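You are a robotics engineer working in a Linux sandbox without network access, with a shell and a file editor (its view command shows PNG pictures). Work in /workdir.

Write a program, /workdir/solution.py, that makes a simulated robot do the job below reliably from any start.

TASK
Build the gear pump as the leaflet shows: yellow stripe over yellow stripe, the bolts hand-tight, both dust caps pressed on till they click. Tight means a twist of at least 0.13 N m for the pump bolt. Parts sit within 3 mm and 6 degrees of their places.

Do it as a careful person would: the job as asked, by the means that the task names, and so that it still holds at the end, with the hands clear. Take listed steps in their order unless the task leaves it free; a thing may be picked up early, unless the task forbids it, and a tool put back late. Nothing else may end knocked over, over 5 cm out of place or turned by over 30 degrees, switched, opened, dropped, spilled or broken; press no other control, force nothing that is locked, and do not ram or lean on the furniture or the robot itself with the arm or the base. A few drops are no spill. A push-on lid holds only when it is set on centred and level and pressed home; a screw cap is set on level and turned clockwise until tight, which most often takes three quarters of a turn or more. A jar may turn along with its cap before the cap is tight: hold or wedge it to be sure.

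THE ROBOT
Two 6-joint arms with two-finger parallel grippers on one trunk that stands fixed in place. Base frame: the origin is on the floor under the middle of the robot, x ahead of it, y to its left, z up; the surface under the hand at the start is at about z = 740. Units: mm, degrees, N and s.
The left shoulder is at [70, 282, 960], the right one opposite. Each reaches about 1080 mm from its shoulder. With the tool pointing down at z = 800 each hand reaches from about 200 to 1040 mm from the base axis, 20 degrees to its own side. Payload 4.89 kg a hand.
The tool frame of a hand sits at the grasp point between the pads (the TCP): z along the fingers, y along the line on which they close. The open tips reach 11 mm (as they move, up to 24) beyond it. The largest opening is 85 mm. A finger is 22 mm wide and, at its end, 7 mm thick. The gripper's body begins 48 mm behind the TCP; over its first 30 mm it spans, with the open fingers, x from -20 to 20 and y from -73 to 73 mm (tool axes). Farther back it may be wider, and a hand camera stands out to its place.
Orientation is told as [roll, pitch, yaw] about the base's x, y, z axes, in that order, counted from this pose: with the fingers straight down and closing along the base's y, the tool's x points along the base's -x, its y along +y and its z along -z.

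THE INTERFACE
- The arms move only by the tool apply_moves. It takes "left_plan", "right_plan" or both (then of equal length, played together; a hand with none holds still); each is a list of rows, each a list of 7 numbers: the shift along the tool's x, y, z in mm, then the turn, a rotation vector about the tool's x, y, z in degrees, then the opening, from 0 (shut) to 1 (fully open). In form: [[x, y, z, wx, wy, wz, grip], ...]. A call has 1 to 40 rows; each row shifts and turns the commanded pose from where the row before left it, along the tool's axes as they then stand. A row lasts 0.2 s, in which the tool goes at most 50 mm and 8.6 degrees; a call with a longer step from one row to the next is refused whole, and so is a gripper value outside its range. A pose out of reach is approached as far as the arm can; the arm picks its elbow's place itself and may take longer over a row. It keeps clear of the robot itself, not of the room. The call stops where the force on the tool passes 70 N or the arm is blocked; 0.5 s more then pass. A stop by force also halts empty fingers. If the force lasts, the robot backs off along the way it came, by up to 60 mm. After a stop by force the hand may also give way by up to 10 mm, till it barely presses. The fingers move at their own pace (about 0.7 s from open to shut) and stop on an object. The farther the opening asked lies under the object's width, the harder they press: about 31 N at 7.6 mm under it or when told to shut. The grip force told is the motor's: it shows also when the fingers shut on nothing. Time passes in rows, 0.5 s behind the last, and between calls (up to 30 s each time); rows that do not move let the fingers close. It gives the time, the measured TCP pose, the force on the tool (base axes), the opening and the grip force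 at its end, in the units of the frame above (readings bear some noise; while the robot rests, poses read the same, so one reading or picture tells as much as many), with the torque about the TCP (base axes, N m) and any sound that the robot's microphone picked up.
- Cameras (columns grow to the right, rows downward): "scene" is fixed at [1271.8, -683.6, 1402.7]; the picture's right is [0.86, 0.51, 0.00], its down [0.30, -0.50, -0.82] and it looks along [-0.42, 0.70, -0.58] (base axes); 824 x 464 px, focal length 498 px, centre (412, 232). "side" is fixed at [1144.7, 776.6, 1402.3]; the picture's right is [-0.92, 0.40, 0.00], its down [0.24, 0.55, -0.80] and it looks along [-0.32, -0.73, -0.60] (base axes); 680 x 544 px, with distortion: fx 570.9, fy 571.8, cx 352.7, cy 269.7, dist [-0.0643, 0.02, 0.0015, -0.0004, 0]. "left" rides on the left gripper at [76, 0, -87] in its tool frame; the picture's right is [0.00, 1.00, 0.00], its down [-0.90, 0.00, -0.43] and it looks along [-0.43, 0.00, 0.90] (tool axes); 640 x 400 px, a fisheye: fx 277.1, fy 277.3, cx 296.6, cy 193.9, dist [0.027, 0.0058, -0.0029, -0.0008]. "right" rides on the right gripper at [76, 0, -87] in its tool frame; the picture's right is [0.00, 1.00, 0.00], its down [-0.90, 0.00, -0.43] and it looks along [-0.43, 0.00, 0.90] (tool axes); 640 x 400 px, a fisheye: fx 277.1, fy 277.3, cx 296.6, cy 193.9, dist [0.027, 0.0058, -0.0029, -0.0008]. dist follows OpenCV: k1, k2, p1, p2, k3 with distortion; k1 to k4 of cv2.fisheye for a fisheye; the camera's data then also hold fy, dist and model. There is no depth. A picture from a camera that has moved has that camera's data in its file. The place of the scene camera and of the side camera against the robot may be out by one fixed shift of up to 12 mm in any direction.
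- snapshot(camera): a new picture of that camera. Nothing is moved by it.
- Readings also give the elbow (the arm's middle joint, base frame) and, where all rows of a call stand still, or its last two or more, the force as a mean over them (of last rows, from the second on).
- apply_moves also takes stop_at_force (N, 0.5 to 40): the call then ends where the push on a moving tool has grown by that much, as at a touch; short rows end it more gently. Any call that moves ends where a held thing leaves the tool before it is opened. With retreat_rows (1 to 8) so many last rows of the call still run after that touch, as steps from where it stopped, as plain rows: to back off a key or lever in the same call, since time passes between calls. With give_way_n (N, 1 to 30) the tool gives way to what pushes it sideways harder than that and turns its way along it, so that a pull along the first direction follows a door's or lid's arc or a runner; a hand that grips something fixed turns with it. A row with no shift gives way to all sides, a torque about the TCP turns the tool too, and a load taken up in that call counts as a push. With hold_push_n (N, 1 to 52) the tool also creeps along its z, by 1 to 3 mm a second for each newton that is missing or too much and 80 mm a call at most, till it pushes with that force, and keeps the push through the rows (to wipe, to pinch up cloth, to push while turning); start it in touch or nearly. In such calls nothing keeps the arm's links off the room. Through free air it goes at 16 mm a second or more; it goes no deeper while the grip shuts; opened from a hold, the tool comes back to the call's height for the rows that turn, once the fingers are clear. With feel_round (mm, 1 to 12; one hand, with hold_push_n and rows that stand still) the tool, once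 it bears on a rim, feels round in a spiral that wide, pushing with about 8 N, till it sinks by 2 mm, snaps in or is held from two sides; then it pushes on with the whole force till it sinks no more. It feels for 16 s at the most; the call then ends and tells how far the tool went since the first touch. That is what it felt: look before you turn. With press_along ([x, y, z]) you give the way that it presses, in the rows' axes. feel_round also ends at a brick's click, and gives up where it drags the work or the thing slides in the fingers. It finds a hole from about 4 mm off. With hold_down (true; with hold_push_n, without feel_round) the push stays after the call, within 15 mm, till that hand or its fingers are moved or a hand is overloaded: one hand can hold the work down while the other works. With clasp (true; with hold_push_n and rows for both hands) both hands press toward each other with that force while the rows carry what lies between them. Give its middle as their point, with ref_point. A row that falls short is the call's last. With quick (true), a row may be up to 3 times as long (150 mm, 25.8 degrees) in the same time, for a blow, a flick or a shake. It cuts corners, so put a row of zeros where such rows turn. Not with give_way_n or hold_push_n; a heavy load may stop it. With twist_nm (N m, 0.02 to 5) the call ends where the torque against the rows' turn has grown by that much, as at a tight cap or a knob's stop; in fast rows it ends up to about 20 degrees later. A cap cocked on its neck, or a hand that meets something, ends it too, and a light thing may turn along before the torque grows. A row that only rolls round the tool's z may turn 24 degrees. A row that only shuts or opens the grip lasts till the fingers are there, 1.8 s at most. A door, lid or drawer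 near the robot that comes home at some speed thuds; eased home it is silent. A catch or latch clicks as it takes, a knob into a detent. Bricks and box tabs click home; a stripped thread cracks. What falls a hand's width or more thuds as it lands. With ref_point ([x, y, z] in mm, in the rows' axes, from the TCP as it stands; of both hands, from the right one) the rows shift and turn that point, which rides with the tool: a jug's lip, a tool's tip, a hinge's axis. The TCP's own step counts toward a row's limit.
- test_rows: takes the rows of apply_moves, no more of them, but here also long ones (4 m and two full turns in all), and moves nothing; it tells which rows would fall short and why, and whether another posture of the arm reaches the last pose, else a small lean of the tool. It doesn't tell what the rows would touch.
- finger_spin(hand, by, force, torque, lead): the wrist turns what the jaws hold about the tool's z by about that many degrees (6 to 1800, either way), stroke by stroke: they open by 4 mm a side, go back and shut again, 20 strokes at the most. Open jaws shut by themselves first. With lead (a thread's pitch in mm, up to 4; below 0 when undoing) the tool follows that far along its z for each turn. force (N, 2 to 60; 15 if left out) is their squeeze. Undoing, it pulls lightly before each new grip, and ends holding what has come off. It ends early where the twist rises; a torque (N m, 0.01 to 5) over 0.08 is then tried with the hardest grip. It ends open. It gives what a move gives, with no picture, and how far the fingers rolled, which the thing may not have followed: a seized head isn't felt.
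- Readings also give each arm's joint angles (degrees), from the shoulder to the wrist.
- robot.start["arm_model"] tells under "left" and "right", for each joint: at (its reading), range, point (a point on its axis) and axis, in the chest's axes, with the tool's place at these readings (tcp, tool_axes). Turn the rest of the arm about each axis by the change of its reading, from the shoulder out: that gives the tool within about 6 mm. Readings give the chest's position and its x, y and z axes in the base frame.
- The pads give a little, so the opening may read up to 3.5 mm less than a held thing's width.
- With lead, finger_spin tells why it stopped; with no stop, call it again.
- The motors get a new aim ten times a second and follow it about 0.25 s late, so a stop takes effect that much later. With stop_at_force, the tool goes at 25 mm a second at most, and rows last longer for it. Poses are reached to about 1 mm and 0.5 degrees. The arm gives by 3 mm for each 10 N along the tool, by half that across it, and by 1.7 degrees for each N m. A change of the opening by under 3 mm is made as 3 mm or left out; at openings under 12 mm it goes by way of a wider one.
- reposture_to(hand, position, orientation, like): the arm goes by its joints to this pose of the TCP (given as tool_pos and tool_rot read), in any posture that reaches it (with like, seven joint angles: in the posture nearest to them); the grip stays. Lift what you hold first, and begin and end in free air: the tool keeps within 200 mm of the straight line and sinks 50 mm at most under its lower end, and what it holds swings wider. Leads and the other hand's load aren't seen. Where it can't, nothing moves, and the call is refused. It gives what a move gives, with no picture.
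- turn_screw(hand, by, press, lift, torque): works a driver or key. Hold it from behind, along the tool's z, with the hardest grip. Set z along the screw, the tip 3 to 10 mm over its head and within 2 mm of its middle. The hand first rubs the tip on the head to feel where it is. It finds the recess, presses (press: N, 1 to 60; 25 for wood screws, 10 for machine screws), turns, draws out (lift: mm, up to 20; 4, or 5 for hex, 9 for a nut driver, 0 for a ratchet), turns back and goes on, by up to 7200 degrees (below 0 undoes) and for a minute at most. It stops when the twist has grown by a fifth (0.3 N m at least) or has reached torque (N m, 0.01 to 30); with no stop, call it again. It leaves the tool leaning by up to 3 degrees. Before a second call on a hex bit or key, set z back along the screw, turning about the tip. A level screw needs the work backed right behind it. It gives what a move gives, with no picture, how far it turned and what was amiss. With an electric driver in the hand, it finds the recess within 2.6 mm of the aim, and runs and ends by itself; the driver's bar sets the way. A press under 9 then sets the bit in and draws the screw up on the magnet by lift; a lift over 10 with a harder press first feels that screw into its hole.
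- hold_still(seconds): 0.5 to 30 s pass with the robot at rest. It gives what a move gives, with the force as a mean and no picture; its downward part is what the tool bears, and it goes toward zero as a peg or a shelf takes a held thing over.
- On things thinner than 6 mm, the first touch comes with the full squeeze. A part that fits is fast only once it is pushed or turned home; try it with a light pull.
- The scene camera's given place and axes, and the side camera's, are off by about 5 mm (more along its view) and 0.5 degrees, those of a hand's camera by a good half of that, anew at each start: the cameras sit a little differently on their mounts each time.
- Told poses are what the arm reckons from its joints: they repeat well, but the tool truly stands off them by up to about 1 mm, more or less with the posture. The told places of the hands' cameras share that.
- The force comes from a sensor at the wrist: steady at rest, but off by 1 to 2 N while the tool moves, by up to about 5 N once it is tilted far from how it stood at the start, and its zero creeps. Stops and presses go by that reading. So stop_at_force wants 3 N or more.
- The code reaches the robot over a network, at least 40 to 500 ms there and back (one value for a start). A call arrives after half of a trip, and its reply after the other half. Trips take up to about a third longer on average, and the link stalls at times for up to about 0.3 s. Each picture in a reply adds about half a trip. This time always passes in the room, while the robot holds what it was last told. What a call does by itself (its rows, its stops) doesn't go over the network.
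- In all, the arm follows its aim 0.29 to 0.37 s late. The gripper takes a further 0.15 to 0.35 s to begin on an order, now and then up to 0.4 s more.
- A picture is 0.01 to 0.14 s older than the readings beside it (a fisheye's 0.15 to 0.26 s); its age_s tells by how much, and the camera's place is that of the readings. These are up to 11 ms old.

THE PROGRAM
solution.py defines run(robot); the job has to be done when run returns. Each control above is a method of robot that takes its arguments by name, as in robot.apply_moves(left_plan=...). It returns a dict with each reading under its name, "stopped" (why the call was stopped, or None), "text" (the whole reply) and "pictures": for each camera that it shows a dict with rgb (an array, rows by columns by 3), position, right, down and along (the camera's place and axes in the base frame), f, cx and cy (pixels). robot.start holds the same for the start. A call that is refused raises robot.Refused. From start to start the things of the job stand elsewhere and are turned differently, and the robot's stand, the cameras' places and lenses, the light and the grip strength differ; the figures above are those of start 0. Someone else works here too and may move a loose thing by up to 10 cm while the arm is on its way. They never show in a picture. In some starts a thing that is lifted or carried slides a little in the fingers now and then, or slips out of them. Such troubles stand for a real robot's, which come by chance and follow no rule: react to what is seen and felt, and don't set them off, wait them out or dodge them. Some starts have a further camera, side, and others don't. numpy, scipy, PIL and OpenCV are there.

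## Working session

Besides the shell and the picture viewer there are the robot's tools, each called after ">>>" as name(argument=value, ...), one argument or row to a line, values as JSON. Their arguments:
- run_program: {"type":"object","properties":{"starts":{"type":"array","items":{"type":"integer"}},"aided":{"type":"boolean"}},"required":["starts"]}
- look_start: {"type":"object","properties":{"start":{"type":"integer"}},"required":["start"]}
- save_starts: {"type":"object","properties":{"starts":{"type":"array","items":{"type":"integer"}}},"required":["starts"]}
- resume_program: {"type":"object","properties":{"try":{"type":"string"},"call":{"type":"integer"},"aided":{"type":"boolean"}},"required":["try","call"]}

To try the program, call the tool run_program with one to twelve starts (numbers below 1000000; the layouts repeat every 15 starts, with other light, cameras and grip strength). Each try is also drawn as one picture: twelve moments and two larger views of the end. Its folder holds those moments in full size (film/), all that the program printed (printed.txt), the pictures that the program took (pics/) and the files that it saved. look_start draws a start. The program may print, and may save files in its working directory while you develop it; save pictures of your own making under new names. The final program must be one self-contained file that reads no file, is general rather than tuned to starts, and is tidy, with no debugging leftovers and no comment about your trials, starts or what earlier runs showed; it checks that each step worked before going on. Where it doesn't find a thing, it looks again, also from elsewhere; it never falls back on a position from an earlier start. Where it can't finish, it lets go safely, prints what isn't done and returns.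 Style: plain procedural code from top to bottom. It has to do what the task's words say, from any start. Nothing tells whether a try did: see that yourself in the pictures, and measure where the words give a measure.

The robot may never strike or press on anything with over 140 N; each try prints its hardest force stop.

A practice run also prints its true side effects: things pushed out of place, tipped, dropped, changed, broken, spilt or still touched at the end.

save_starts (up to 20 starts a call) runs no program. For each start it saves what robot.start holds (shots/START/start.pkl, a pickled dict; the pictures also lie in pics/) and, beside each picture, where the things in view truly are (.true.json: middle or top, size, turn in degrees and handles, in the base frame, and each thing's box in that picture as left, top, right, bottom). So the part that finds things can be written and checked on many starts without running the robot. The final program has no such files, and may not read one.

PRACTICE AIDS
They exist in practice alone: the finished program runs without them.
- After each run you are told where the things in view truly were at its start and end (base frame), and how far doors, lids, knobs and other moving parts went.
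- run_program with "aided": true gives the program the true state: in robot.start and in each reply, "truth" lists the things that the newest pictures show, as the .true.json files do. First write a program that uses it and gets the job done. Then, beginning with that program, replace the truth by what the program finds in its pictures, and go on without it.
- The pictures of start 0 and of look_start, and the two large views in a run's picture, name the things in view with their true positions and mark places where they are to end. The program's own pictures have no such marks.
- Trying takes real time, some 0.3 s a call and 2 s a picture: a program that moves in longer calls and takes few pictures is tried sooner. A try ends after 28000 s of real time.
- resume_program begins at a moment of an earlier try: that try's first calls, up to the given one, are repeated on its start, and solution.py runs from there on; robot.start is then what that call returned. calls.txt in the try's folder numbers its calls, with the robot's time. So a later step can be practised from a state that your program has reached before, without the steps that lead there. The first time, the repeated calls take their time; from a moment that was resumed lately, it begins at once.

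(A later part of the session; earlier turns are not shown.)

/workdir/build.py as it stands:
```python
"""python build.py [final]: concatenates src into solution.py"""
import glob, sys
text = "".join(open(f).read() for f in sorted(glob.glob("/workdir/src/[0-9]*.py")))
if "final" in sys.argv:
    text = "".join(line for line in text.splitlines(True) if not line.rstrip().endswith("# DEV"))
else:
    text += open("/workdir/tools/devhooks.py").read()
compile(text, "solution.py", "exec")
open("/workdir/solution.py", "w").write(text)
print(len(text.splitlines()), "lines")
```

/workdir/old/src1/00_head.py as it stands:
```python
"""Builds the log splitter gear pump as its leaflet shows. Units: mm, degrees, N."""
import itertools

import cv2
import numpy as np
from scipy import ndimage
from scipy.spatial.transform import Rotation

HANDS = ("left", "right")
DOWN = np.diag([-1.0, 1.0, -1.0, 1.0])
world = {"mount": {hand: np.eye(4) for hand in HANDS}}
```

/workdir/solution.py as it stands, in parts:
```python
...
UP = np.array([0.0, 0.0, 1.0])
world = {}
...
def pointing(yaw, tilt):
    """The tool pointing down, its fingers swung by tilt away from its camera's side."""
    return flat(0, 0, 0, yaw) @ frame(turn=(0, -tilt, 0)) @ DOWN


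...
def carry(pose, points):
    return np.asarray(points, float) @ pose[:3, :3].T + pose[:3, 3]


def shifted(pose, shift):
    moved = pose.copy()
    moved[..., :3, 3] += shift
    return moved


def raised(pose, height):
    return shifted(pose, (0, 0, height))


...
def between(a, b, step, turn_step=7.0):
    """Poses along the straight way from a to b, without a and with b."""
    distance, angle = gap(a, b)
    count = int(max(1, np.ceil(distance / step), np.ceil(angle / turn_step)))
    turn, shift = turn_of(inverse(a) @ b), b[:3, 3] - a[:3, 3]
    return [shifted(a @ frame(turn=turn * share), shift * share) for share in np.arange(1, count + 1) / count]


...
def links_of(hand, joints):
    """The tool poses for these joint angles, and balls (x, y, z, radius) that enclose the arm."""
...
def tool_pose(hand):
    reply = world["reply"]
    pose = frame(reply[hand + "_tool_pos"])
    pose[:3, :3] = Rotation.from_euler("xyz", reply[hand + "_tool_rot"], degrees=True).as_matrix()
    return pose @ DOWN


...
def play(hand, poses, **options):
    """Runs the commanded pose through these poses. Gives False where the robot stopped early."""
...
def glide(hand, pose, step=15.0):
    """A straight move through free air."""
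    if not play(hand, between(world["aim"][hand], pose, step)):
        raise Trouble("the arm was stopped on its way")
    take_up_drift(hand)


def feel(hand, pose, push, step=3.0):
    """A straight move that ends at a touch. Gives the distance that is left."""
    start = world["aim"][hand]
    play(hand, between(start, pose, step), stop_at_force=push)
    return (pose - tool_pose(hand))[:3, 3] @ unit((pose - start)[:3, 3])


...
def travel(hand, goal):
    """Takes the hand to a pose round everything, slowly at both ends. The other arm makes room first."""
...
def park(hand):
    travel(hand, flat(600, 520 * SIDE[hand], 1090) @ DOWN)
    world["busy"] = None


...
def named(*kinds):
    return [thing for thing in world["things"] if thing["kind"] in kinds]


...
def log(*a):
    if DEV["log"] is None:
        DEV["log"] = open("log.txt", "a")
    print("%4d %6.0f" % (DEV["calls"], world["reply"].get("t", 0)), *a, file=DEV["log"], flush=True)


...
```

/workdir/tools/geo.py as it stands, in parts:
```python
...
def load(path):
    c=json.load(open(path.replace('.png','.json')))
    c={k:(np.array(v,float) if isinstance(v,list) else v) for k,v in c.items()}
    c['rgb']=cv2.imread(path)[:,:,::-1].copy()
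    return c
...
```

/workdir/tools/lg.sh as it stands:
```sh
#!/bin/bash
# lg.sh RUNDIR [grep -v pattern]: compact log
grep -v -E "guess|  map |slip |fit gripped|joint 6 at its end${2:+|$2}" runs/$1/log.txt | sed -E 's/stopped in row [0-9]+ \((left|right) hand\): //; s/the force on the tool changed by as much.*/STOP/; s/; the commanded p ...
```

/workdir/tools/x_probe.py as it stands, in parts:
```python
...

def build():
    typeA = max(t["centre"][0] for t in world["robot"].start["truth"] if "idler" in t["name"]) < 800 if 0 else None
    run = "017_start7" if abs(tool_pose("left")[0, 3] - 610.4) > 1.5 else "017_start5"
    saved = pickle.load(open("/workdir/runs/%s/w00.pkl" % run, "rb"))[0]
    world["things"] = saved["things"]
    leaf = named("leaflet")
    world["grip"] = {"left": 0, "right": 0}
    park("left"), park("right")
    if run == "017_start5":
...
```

```bash
cd /workdir; cat runs/022_start5/log.txt runs/022_start7/log.txt | sed -E 's/ +/ /g; s/the (left|right) //; s/leant on something, up to//; s/stopped in row [0-9]+ //' | cut -c1-230
```

```text
 9 19 RES table left room -4.7 bench dists wrist z 62.0 fore 108 link 140 [-14.0, 94.8, 13.4, 248.2, 90.1, 0.1] None ['forearm  5 N']
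 19 29 RES table left room -8.5 bench dists wrist z 64.2 fore 122 link 130 [-14.0, 83.3, 38.3, 251.6, 89.8, -0.1] None ['forearm  12 N']
 28 40 RES table left room -7.2 bench dists wrist z 65.3 fore 121 link 100 [-14.1, 83.3, 38.1, 221.3, 89.8, -0.1] None ['forearm  5 N']
 42 56 RES table left room -12.8 bench dists wrist z 65.6 fore 137 link 115 [-14.0, 72.0, 64.8, 251.9, 89.9, 0.1] None ['forearm  8 N']
 56 72 RES table left room -12.3 bench dists wrist z 66.0 fore 137 link 85 [-14.0, 72.0, 64.7, 222.0, 89.9, -0.2] None ['forearm  10 N']
 74 92 RES table left room -15.3 bench dists wrist z 67.6 fore 153 link 100 [-14.1, 62.6, 90.0, 252.8, 89.8, -0.1] None ['forearm  11 N']
 99 119 RES table left room -16.2 bench dists wrist z 68.8 fore 165 link 90 [-13.9, 57.7, 107.1, 254.9, 90.3, 0.0] None ['forearm  10 N']
 102 126 END 17 left; pics 0 cpu 2
 4 16 leaf top model [ 466.89 -312.89 1009.07] touched [ 467.2 -313.1 1005. ]
 7 27 leaf top model [ 464.36 -122.91 1009.07] touched [ 465.2 -123.2 1005.2]
 11 36 RES elbow right room 23.5 leaflet dists [ 77.51 87.18 151.03 127.58 107.44 92.73 86.25 167.81 173.91] wrist z 383.6 fore 86 link 78 [-9.1, 71.5, 14.3, 163.6, 89.7, -0.1] None ['upper arm  14 N']
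 14 40 RES elbow right room 23.3 leaflet dists [ 77.29 81.57 116.08 97.1 84.68 81.53 81.59 131.02 135.91] wrist z 378.7 fore 86 link 78 [-3.1, 72.0, 14.0, 164.0, 89.9, -0.1] None ['upper arm  16 N']
 19 47 RES elbow right room 21.2 leaflet dists [83.13 79.74 85.44 79.18 79.33 79.56 79.83 94.75 98.38] wrist z 373.8 fore 86 link 78 [4.0, 72.4, 13.9, 164.4, 89.8, -0.2] None ['upper arm  7 N']
 28 58 RES elbow right room 12.3 leaflet dists [91.83 77.69 70.27 71.71 73.59 75.87 78.52 69.57 72.42] wrist z 353.6 fore 88 link 78 [12.0, 73.8, 14.0, 165.8, 89.9, -0.2] None ['upper arm  9 N']
 43 74 RES elbow right room 3.2 leaflet dists [108.77 83.98 61.19 66.24 72.17 78.9 86.23 58.32 55.23] wrist z 339.3 fore 88 link 78 [20.0, 75.9, 11.8, 165.8, 89.9, 0.1] None ['forearm  7 N']
 52 85 RES elbow right room 12.9 leaflet dists [138.56 111.25 72.03 81.58 92.06 103.18 114.76 66.37 54.88] wrist z 335.7 fore 88 link 78 [27.0, 76.2, 11.7, 165.9, 90.1, 0.1] None ['forearm  11 N']
 64 99 RES elbow right room 9.9 leaflet dists [118.68 97.81 77.05 81.77 87.1 93.18 99.87 74.44 57.35] wrist z 181.7 fore 114 link 78 [20.0, 73.7, 40.0, 191.6, 89.9, -0.1] None ['forearm  5 N']
 78 115 RES elbow right room -1.8 idler gear dists [94.27 84.16 79.2 80.18 81.44 82.95 84.72 79.42 63.79] wrist z 137.2 fore 122 link 78 [10.0, 72.5, 50.0, 200.6, 89.8, 0.0] None ['forearm  14 N']
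 81 130 bottle [ 497. -688. 865.] [ 96.5 45.5 125. ] touched [ 502.7 -635.5 936.6]
 84 138 bottle [ 497. -688. 865.] [ 96.5 45.5 125. ] touched [ 502.4 -652.9 956.9]
 87 146 bottle [ 497. -688. 865.] [ 96.5 45.5 125. ] touched [ 501.8 -672.3 960. ]
 90 154 bottle [ 497. -688. 865.] [ 96.5 45.5 125. ] touched [ 502.4 -692.8 959.9]
 93 164 bottle [ 497. -688. 865.] [ 96.5 45.5 125. ] touched [ 502.6 -713. 919.6]
 95 169 END 17 left; pics 0 cpu 2
```

```bash
cd /workdir
python - <<'E'
p='/workdir/tools/x_probe.py'; s=open(p).read()
s=s[:s.index('def build():')]+'''def lower(hand, name, T, target):
    try:
        travel(hand, T)
    except Trouble as e:
        log("skip", name, e)
        return
    for k in range(50):
        ok = play(hand, [raised(world["aim"][hand], -1.6)], stop_at_force=8)
        leant = [k for k in world["reply"] if "leant" in k]
        if not ok or leant:
            break
    j = np.array(world["reply"][hand + "_joint angles"])[[0, 1, 3, 4, 5, 6]]
    log("RES", name, hand, j.tolist(), "tool", tool_pose(hand)[:3, 3], world["reply"]["stopped"], leant)
    play(hand, between(world["aim"][hand], T, 15))


def build():
    saved = pickle.load(open("/workdir/data/map3.pkl", "rb"))
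    world["things"] = [t for t in saved["things"] if t["kind"] != "clutter"]
    leaf = named("leaflet")
    world["grip"] = {"left": 0, "right": 0}
    park("left"), park("right")
    hand = "right"
    for dy in (-408, -420):
        travel(hand, shifted(pointing(0, 0), (502, dy, 1040)))
        feel(hand, raised(world["aim"][hand], -150), 3, 3)
        log("bottle", "touched", tool_pose(hand)[:3, 3] - 24 * UP)
        glide(hand, shifted(pointing(0, 0), (502, dy, 1040)))
    for heading, elbow in ((0, 14), (3, 14), (5, 14), (6.5, 14), (8, 14), (-6, 14)):
        J = np.array([heading, 80, elbow, 170 + elbow, 90, 0.])
        travel(hand, links_of(hand, J[None])[0][0])
        J0 = J.copy()
        for k in range(60):
            J = J + 0.25 * np.array([0, 1, 0, 1, 0, 0.])
            ok = play(hand, [links_of(hand, J[None])[0][0]], stop_at_force=8)
            leant = [k for k in world["reply"] if "leant" in k]
            if not ok or leant or J[1] > 93:
                break
        log("RES bottle", np.array(world["reply"][hand + "_joint angles"])[[0, 1, 3, 4, 5, 6]].tolist(), world["reply"]["right_elbow"], world["reply"]["stopped"], leant)
        play(hand, between(world["aim"][hand], links_of(hand, J0[None])[0][0], 15))
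    hand = "left"
    top = carry(leaf[0]["pose"], (0, 152.5, 0))
    log("leaf", top, carry(leaf[0]["pose"], [(-210, 152.5, 0), (210, 152.5, 0)]).ravel())
    for name, link, swing, ball, dx in (("cap down", 90, 90, 30, 0), ("link 55", 55, 90, 30, -15), ("link 0 w1", 0, 160, 30, 0), ("link 0 mid", 0, 160, 30, -50), ("link 0 hub", 0, 160, 30, -100)):
        J = np.array([0, 15, 120, 135 + link, swing, 0.])
        T, B = links_of(hand, J[None])
        T = shifted(T[0], (top[0] + dx - B[0, 30, 0], 0, 1005 + 90 - B[0, 30, 2]))
        lower(hand, name, T, None)
'''
open(p,'w').write(s)
E
python build.py; cat tools/x_probe.py >> solution.py
```

```text
1847 lines
```

>>> run_program(
  starts=[3],
  aided=true,
)

```text
start 3: the program ran to its end; ended at 594 s after 440 calls; force stops 0; side effects: none; picture: runs/023_start3/film.png
truly, at the start (base frame, mm): bronze bushing middle [852.0, -271.0, 750.0], turned 69.0 degrees; bronze bushing middle [1103.0, -200.0, 750.0], turned 123.0 degrees; bronze bushing middle [804.0, -29.0, 750.0], turned -103.0 degrees; bronze bushing middle [676.0, -105.0, 750.0], turned 165.0 degrees; dowel pin middle [750.0, -81.0, 799.0], turned 90.0 degrees; dowel pin middle [750.0, -41.0, 799.0], turned 90.0 degrees; drive gear middle [896.0, -51.0, 790.0], turned 72.0 degrees; idler gear middle [750.0, -131.0, 813.0], turned 90.0 degrees; wear plate middle [838.0, -186.0, 753.0], turned 96.0 degrees; gear housing middle [1035.0, 166.0, 751.0], turned 63.0 degrees; pump cover middle [970.0, 506.0, 761.0], turned -46.0 degrees; blue dust cap middle [836.0, 273.0, 749.0], turned 51.0 degrees; red dust cap middle [720.0, 290.0, 749.0], turned 103.0 degrees; pump bolt middle [750.0, 123.0, 747.0], turned -165.0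 degrees; pump bolt middle [769.0, 208.0, 747.0], turned 71.0 degrees; pump bolt middle [724.0, 30.0, 747.0], turned -93.0 degrees
truly, at the end (base frame, mm): bronze bushing middle [852.0, -271.0, 750.0], turned 69.0 degrees; bronze bushing middle [1103.0, -200.0, 750.0], turned 123.0 degrees; bronze bushing middle [804.0, -29.0, 750.0], turned -103.0 degrees; bronze bushing middle [676.0, -105.0, 750.0], turned 165.0 degrees; dowel pin middle [750.0, -81.0, 799.0], turned 90.0 degrees; dowel pin middle [750.0, -41.0, 799.0], turned 90.0 degrees; drive gear middle [896.0, -51.0, 790.0], turned 72.0 degrees; idler gear middle [750.0, -131.0, 813.0], turned 90.0 degrees; wear plate middle [838.0, -186.0, 753.0], turned 96.0 degrees; gear housing middle [1035.0, 166.0, 751.0], turned 63.0 degrees; pump cover middle [970.0, 506.0, 761.0], turned -46.0 degrees; blue dust cap middle [836.0, 273.0, 749.0], turned 51.0 degrees; red dust cap middle [720.0, 290.0, 749.0], turned 103.0 degrees; pump bolt middle [750.0, 123.0, 747.0], turned -165.0 degrees; pump bolt middle [769.0, 208.0, 747.0], turned 71.0 degrees; pump bolt middle [724.0, 30.0, 747.0], turned -93.0 degrees
Not done: bushing, bushing, dowel, dowel, wear plate, idler gear, drive gear, housing, bushing, bushing, cover, bolt, bolt, bolt, bolt, red cap, blue cap
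```

```bash
cd /workdir; cat runs/023_start3/log.txt | sed -E 's/ +/ /g; s/the (left|right) //; s/leant on something, up to//; s/stopped in row [0-9]+ //' | cut -c1-230
```

```text
 4 19 bottle touched [ 503.1 -408.3 901.2]
 7 31 bottle touched [ 502.5 -419.4 916.5]
 32 67 RES bottle [0.0, 85.9, 13.5, 189.3, 89.9, 0.0] [484.0, -413.1, 990.1] None ['forearm  8 N']
 73 118 RES bottle [2.9, 89.4, 14.4, 193.7, 89.6, 0.0] [484.1, -390.8, 964.9] None ['forearm  8 N']
 124 182 RES bottle [4.9, 91.8, 14.0, 195.7, 89.5, 0.0] [483.0, -376.8, 945.7] None ['forearm  5 N']
 179 252 RES bottle [6.5, 92.8, 14.5, 197.2, 90.0, 0.0] [480.8, -365.0, 939.2] None []
 235 322 RES bottle [8.0, 93.3, 13.6, 196.9, 89.9, 0.1] [479.0, -354.0, 935.0] None []
 246 340 RES bottle [-6.1, 81.7, 14.5, 186.3, 89.8, 0.1] [479.0, -456.9, 1021.2] None ['forearm  10 N']
 247 342 leaf [ 467.58 121.23 1009.07] [ 465.52 -88.76 1009.07 469.65 331.22 1009.07]
 271 378 RES cap down left [0.1, 20.7, 118.3, 229.1, 90.4, 0.2] tool [ 709.2 285.8 1162.3] None ['forearm  5 N']
 310 428 RES link 55 left [-0.2, 22.2, 121.7, 198.9, 89.6, -0.2] tool [707.3 286. 979.9] None ['forearm  9 N']
 347 476 RES link 0 w1 left [0.1, 23.0, 118.9, 141.5, 160.1, 0.5] tool [567.8 512.3 959.9] None ['forearm  14 N']
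 384 522 RES link 0 mid left [0.2, 18.2, 126.6, 144.4, 160.1, 0.6] tool [517.8 512.1 959.9] None ['wrist  10 N']
 437 587 RES link 0 hub left [-1.4, 11.1, 135.4, 154.6, 151.3, -7.0] tool [471. 508.9 949.2] None []
 440 594 END 17 left; pics 0 cpu 2
```

```bash
cd /workdir; for s in 0 6 8 9; do W=200 tools/lg.sh 017_start$s | grep -B6 -A4 SLID | grep -E "plan|in hand|felt|touch|circle"; echo; done; cat runs/01[678]_start*/log.txt | grep -E "true in hand" | wc -l
```

```text
 275 588 plan housing [970.89 184.49 751.] left tilt 28 cost 1.7 None [859.91 -0.12 810.25]
 289 617 in hand [0.42 -0.07 0.01 -0.08 0.09] 0.48 wide [4.03 -0.26 1. 0.38 0.1] 0.77 width 58.0
 289 617 true in hand: world [0.31 0.39 -5.8] tool [-3.07 -0.32 4.94] tilt 2 SLID
 292 627 felt left 22.6 force [-0.6 0. -0.5] moment [0.12 -0.02 -0.02] off [-0. 0.39] STOP
 293 631 circle [0.1 0.69 24.98] [0.1 -0.1 -0.6]
 295 638 felt left 2.4 force [-0.3 0.4 0.8] moment [0.17 0.01 -0.02] off [-0.22 -0.29] STOP
 299 648 touch left over 0.6

 235 427 plan drive gear [698.79 -148.91 790.] right tilt 20 cost 0.8 None [860.71 -15.55 754.96]
 249 447 in hand [0.09 0.02 0.02 -0.02 0.01] 0.48 wide [1.16 0.31 0.42 0.21 0.08] 0.68 width 11.6
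 249 447 true in hand: world [-0.29 2.03 -0.59] tool [1.71 -0.29 1.24] tilt 0 SLID
 252 456 felt left 19.7 force [-0.7 -0.4 2.5] moment [-0.09 -0.06 0.03] off [0.38 0.2] STOP
 255 462 felt left -2.0 force [-0.6 -0.7 4.] moment [-0.01 -0.06 0.04] off [0.29 -0.46] None
 259 470 touch right over -0.9

 138 271 plan bushing [689.71 -204.28 750.] right tilt 0 cost 2.1 None [860.51 -84.78 789.17]
 152 297 in hand [-0.24 -0.02 -0.02 -0.03 0.1] 0.66 wide [0.98 -1.44 0.25 -3.57 0.13] 0.88 width 19.9
 152 297 true in hand: world [-0.52 2.17 0.2] tool [-2.17 0.52 -0.19] tilt 0 SLID
 155 302 felt left 0.4 force [0. -0.9 -0.9] moment [-0.01 0.1 0.] off [0.09 -0.08] None
 159 310 touch right over 0.4
 160 312 plan dowel [750.72 -241.15 799.] right tilt 10 cost 1.4 None [860.43 -146.28 789.17]
 411 965 plan bolt [875.33 103.36 747.78] left tilt 15 cost 3.3 None [840.79 -57.62 801.78]
 425 994 in hand [0.52 -0.06 -0.04 0.08 -0.04] 0.34 wide [1. -0.71 -1.27 0.21 -0.05] 0.69 width 9.2
 425 994 true in hand: world [0.34 -0.31 -2.04] tool [-1.83 -0.33 0.97] tilt 0 SLID
 428 1002 felt left 0.2 force [0. -0.4 0.1] moment [0.22 -0.05 0.46] off [-0.33 0.75] None
 432 1015 touch left over -0.4

 234 432 plan idler gear [750.86 -179.71 813.] left tilt 28 cost 0.7 None [860.48 66.91 791.82]
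 248 458 in hand [0.04 0.02 0.02 -0.02 0.09] 0.45 wide [0.56 0.85 0.62 -0.5 -0.04] 0.70 width 11.6
 248 458 true in hand: world [-0.32 -2.41 -4.41] tool [0.02 0.31 5.03] tilt 0 SLID
 251 464 felt left 4.5 force [0.1 0.1 2.4] moment [0.1 0.02 -0.02] off [-0.39 -0.91] STOP
 252 481 feel_round [-1.99 -0.31 5.85] {'stopped': None, 't': 481.1, 'the left tool went since the first touch': [-1.7, 0.4, -1.6]}
 255 484 felt left 2.8 force [0.9 0.1 1.5] moment [-0.02 0.14 -0.07] off [-0.89 -0.41] STOP
 259 494 touch left over -0.0

157
```

```bash
cd /workdir; ls; wc -l src/*.py tools/*.py; cat build.py; cat dev.json; cat src/00_head.py src/05_kit.py src/10_geometry.py
```

```text
build.py
data
dev.json
old
pics
runs
shots
solution.py
src
start0
tools
view
    24 src/00_head.py
    81 src/05_kit.py
   148 src/10_geometry.py
   149 src/15_arm.py
   148 src/20_motion.py
   168 src/30_camera.py
   117 src/35_finding.py
   260 src/40_survey.py
   225 src/50_grips.py
   270 src/60_handling.py
   130 src/70_run.py
    26 tools/dev.py
   127 tools/devhooks.py
    51 tools/exp_common.py
    60 tools/geo.py
    56 tools/lib0.py
    37 tools/meas1.py
    11 tools/meas2.py
    22 tools/meas3.py
    21 tools/meas4.py
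    17 tools/sheet.py
    12 tools/summ.py
    10 tools/t1.py
    45 tools/t10.py
    23 tools/t11.py
    33 tools/t12.py
    33 tools/t13.py
    15 tools/t14.py
    12 tools/t15.py
     9 tools/t16.py
    15 tools/t17.py
    27 tools/t2.py
     3 tools/t3.py
    17 tools/t4.py
    12 tools/t5.py
    11 tools/t6.py
    17 tools/t7.py
    11 tools/t8.py
    10 tools/t9.py
    11 tools/vs.py
    24 tools/why.py
    77 tools/x_probe.py
  2575 total
"""python build.py [final]: concatenates src into solution.py"""
import glob, sys
text = "".join(open(f).read() for f in sorted(glob.glob("/workdir/src/[0-9]*.py")))
if "final" in sys.argv:
    text = "".join(line for line in text.splitlines(True) if not line.rstrip().endswith("# DEV"))
else:
    text += open("/workdir/tools/devhooks.py").read()
compile(text, "solution.py", "exec")
open("/workdir/solution.py", "w").write(text)
print(len(text.splitlines()), "lines")
{}
"""Builds the gear pump as its leaflet shows. Units: mm, degrees, N.

The hands' cameras map the bench and are calibrated on the pump's base. Each part is then
looked at closely, gripped, set down and gripped anew where reach asks for it, worked into
its place under a light push, and checked by touch.
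"""
import functools
import itertools

import cv2
import numpy as np
from scipy import ndimage
from scipy.spatial.transform import Rotation

BENCH = 740.0
SIDE = {"left": 1, "right": -1}
DOWN = np.diag([-1.0, 1.0, -1.0, 1.0])
UP = np.array([0.0, 0.0, 1.0])

world = {}


class Trouble(Exception):
    """Something that another attempt may get over."""


# ---------------------------------------------------------------- the kit

# Logarithms of red over green, blue over green and brightness, each relative to the bench mat.
COLOURS = {"mat": (0, 0, 0), "orange": (0.61, -0.2, 0), "slate": (0.08, 0.23, 0.2), "wood": (0.38, -0.2, 0.2),
           "bronze": (0.5, -0.62, 0.1), "steel": (0.16, 0.15, 0.5), "grey": (0.14, 0.17, 0.1),
           "black": (0.16, 0.15, -0.4), "yellow": (0.33, -0.8, 0.4),
           "red": (1.15, 0.06, 0), "blue": (-0.24, 0.72, 0)}


def slab(colour, size_x, size_y, low, high, corner=4.0, at=(0, 0), edged=True):
    """A box with rounded upright edges; edged says that its outline shows well in pictures."""
    return {"colour": colour, "middle": np.array([*at, (low + high) / 2]), "corner": corner, "edged": edged,
            "half": np.array([size_x, size_y, high - low]) / 2, "chamfer": 0.0}


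def rod(colour, diameter, low, high, at=(0, 0), edged=True, chamfer=0.0):
    return dict(slab(colour, diameter, diameter, low, high, diameter / 2, at, edged), chamfer=chamfer)


def pair(x, radius):
    return [(-x, 0, radius), (x, 0, radius)]


BORE_X, DOWEL_X, PORT_Y = 15.5, 46.0, 15.0
BOLT_PLACES = [(-42, -19), (42, 19), (42, -19), (-42, 19)]
BOLT_HOLES = [(x, y, 5.6) for x, y in BOLT_PLACES]
STRIPE_X = -27.5
LEAFLET_ON_FOOT = ((0, -9, 137), (60, 0, 0))

# Each shape stands on z = 0 as in the finished pump; the holes are in its first piece, a cap's from below.
PIECES = {
    "leaflet": [slab(None, 420, 305, -1.5, 1.5, 1)],
    "leaflet foot": [slab("no mat", 420, 190, 0, 6, 1)],
    "base": [slab("slate", 108, 58, 42, 62), slab("orange", 170, 100, 0, 6, 2, edged=False),
             slab(None, 14, 58, 6, 42, 1, (-46, 0), False), slab(None, 14, 58, 6, 42, 1, (46, 0), False),
             slab(None, 90, 10, 5, 6, 1, (0, -40), False), slab(None, 90, 10, 5, 6, 1, (0, 40), False)],
    "tall rack": [slab("wood", 190, 50, 0, 60)],
    "low rack": [slab("wood", 180, 40, 0, 45)],
    "plate stand": [slab(None, 96, 72, 0, 8.5)],
    "wear plate": [slab("bronze", 108, 58, 0, 8)],
    "housing": [slab("steel", 108, 58, 0, 22)],
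    "cover": [slab("black", 108, 58, 0, 28), slab("yellow", 8, 17, 27, 28.2, 0.5, (STRIPE_X, -20.5)),
              rod(None, 15.5, 28, 42, (0, PORT_Y)), rod(None, 10.5, 28, 42, (0, -PORT_Y))],
    "drive gear": [rod("grey", 12, 0, 100, chamfer=1.0), rod("grey", 36, 56, 78, edged=False)],
    "idler gear": [rod("grey", 12, 0, 62, chamfer=1.0), rod("grey", 36, 18, 40, edged=False)],
    "dowel": [rod("grey", 8, 0, 50, chamfer=1.0)],
    "bushing": [rod("bronze", 20, 0, 20, chamfer=0.4)],
    "bolt": [rod("steel", 10, 21, 65), rod("grey", 9, 0, 21), rod("steel", 20, 65, 67), rod("steel", 17, 67, 76)],
    "red cap": [rod("red", 18, 0, 18, chamfer=0.7)],
    "blue cap": [rod("blue", 23, 0, 18, chamfer=0.7)],
}
HOLES = {
    "base": pair(BORE_X, 10.3) + pair(DOWEL_X, 4.2) + BOLT_HOLES,
    "wear plate": pair(BORE_X, 10.7) + pair(DOWEL_X, 4.4) + BOLT_HOLES,
    "housing": pair(BORE_X, 18.7) + pair(DOWEL_X, 4.4) + BOLT_HOLES,
    "cover": BOLT_HOLES,
    "bushing": [(0, 0, 6.5)],
    "red cap": [(0, 0, 6.0)],
    "blue cap": [(0, 0, 8.5)],
}
SHELVES = {"wear plate": 9, "idler gear": 42, "dowel": 34}
PLATES, CAPS = ("wear plate", "housing", "cover"), ("red cap", "blue cap")
COUNTS = {"wear plate": 1, "housing": 1, "cover": 1, "idler gear": 1, "drive gear": 1, "dowel": 2,
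          "bushing": 4, "red cap": 1, "blue cap": 1, "bolt": 4}

# The leaflet's steps: the part, the place of its foot in the base's frame, and the height at which it first meets a guide.
STEPS = ([("bushing", (x, 0, 50), 62) for x in (-BORE_X, BORE_X)]
         + [("dowel", (x, 0, 50), 62) for x in (-DOWEL_X, DOWEL_X)]
         + [("wear plate", (0, 0, 62), 100), ("idler gear", (BORE_X, 0, 52), 70), ("drive gear", (-BORE_X, 0, 14), 70),
            ("housing", (0, 0, 70), 114)]
         + [("bushing", (x, 0, 92), 114) for x in (-BORE_X, BORE_X)]
         + [("cover", (0, 0, 92.7), 114)]
         + [("bolt", (x, y, 62), 121) for x, y in BOLT_PLACES]
         + [("red cap", (0, -PORT_Y, 122), 135), ("blue cap", (0, PORT_Y, 122), 135)])
BOLT_TRAVEL = 6.0

# The width by which an upright part is held, and how far down it the fingertips may reach.
HOLDS = {"bushing": (20, 8), "dowel": (8, 30), "idler gear": (12, 44), "drive gear": (12, 82), "bolt": (18, 68.5),
         "red cap": (18, 6), "blue cap": (23, 6), "wear plate": (58, 1), "housing": (58, 4), "cover": (58, 8)}


# ---------------------------------------------------------------- poses and solids

def frame(position=(0, 0, 0), turn=(0, 0, 0)):
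    """A 4 x 4 pose from a position and a rotation vector."""
    pose = np.eye(4)
    pose[:3, :3] = cv2.Rodrigues(np.radians(np.array(turn, float)))[0]
    pose[:3, 3] = position
    return pose


def flat(x, y, z, yaw=0.0):
    return frame((x, y, z), (0, 0, yaw))


def pointing(yaw, tilt):
    """The tool pointing down, its fingers swung by tilt away from its camera's side."""
    return flat(0, 0, 0, yaw) @ frame(turn=(0, -tilt, 0)) @ DOWN


def inverse(pose):
    return np.linalg.inv(pose)


def carry(pose, points):
    return np.asarray(points, float) @ pose[:3, :3].T + pose[:3, 3]


def shifted(pose, shift):
    moved = pose.copy()
    moved[..., :3, 3] += shift
    return moved


def raised(pose, height):
    return shifted(pose, (0, 0, height))


def turned(pose, turn, about):
    """The pose after a turn, given in the base's axes, about a point."""
    return frame(about, turn) @ shifted(pose, -np.asarray(about))


def turn_of(pose):
    return np.degrees(Rotation.from_matrix(pose[..., :3, :3]).as_rotvec())


def yaw_of(pose):
    return np.degrees(np.arctan2(pose[1, 0], pose[0, 0]))


def length(vector):
    return np.sqrt(np.einsum("...i,...i", vector, vector))


def unit(vector):
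    return vector / (length(vector)[..., None] + 1e-12)


def ring(radius, count, start=0.0):
    angles = np.radians(start + np.arange(count) * 360 / count)
    return radius * np.stack([np.cos(angles), np.sin(angles), 0 * angles], 1)


def gap(a, b):
    """Distance and angle between two poses."""
    return length(a[..., :3, 3] - b[..., :3, 3]), length(turn_of(inverse(a) @ b))


def between(a, b, step, turn_step=7.0):
    """Poses along the straight way from a to b, without a and with b."""
    distance, angle = gap(a, b)
    count = int(max(1, np.ceil(distance / step), np.ceil(angle / turn_step)))
    turn, shift = turn_of(inverse(a) @ b), b[:3, 3] - a[:3, 3]
    return [shifted(a @ frame(turn=turn * share), shift * share) for share in np.arange(1, count + 1) / count]


def make_thing(kind, pose, pieces=None):
    pieces = pieces or PIECES[kind]
    low = np.min([piece["middle"] - piece["half"] for piece in pieces], 0)
    high = np.max([piece["middle"] + piece["half"] for piece in pieces], 0)
    return {"kind": kind, "pose": pose, "pieces": pieces, "fitted": False, "middle": (low + high) / 2,
            "corners": np.array(list(itertools.product(*zip(low, high))))}


def middle_of(thing):
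    return carry(thing["pose"], thing["middle"])


def height_of(kind):
    return max(piece["middle"][2] + piece["half"][2] for piece in PIECES[kind])


def others(*things):
    return [thing for thing in world["things"] if not any(thing is one for one in things)]


def piece_distance(piece, points):
    over = abs(points - piece["middle"]) - piece["half"]
    x, y, z = over[..., 0] + piece["corner"], over[..., 1] + piece["corner"], over[..., 2]
    side = np.hypot(np.maximum(x, 0), np.maximum(y, 0)) + np.minimum(np.maximum(x, y), 0) - piece["corner"]
    return np.hypot(np.maximum(side, 0), np.maximum(z, 0)) + np.minimum(np.maximum(side, z), 0)


def distance_to(things, points, far=90.0):
    """Each point's distance to the nearest of these things, below 0 inside."""
    nearest = np.full(points.shape[:-1], far)
    for thing in things:
        corners = carry(thing["pose"], thing["corners"])
        near = np.ones(nearest.shape, bool)
        for axis, (low, high) in enumerate(zip(corners.min(0) - far, corners.max(0) + far)):
            near &= (points[..., axis] > low) & (points[..., axis] < high)
        if near.any():
            local = carry(inverse(thing["pose"]), points[near])
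            nearest[near] = np.min([nearest[near]] + [piece_distance(piece, local) for piece in thing["pieces"]], 0)
    return nearest


def rim_of(piece, spacing):
    """Points round a piece at the height of its middle, with the way outward at each."""
    corner, (x, y) = piece["corner"], piece["half"][:2] - piece["corner"]
    points, outward = [], []
    for quarter, centre in enumerate(np.array([(x, y, 0), (-x, y, 0), (-x, -y, 0), (x, -y, 0)])):
        count = int(np.ceil(2.5 * corner / spacing))
        ways = ring(1, 4 * count, 45 / count)[quarter * count:(quarter + 1) * count]
        side, reach = ring(1, 4)[quarter], (y, x)[quarter % 2]
        steps = int(np.ceil(2 * reach / spacing))
        back = (np.arange(steps)[:, None] + 0.5) * 2 * reach / max(steps, 1) * np.cross(side, UP)
        points += [centre + corner * side + back, centre + corner * ways]
        outward += [np.tile(side, (len(back), 1)), ways]
    return piece["middle"] + np.vstack(points), np.vstack(outward)


def skin_of(kind):
    """Points on a part's sides, in its own frame."""
    rims = [(piece, rim_of(piece, 14)[0]) for piece in PIECES[kind]]
    return np.vstack([rim + share * piece["half"][2] * UP for piece, rim in rims
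                      for share in np.linspace(-1, 1, 2 + int(piece["half"][2] / 8))])


def resting(kind, way):
    """How a thing rests on a level surface at z = 0."""
    if way == "lying" and kind == "bolt":
        return frame((-38, 0, 4.6), (0, 85.2, 0))
    if way == "lying":
        return frame((-height_of(kind) / 2, 0, max(piece["half"][0] for piece in PIECES[kind])), (0, 90, 0))
    return frame((0, 0, height_of(kind)), (180, 0, 0)) if way == "upside down" else np.eye(4)
```

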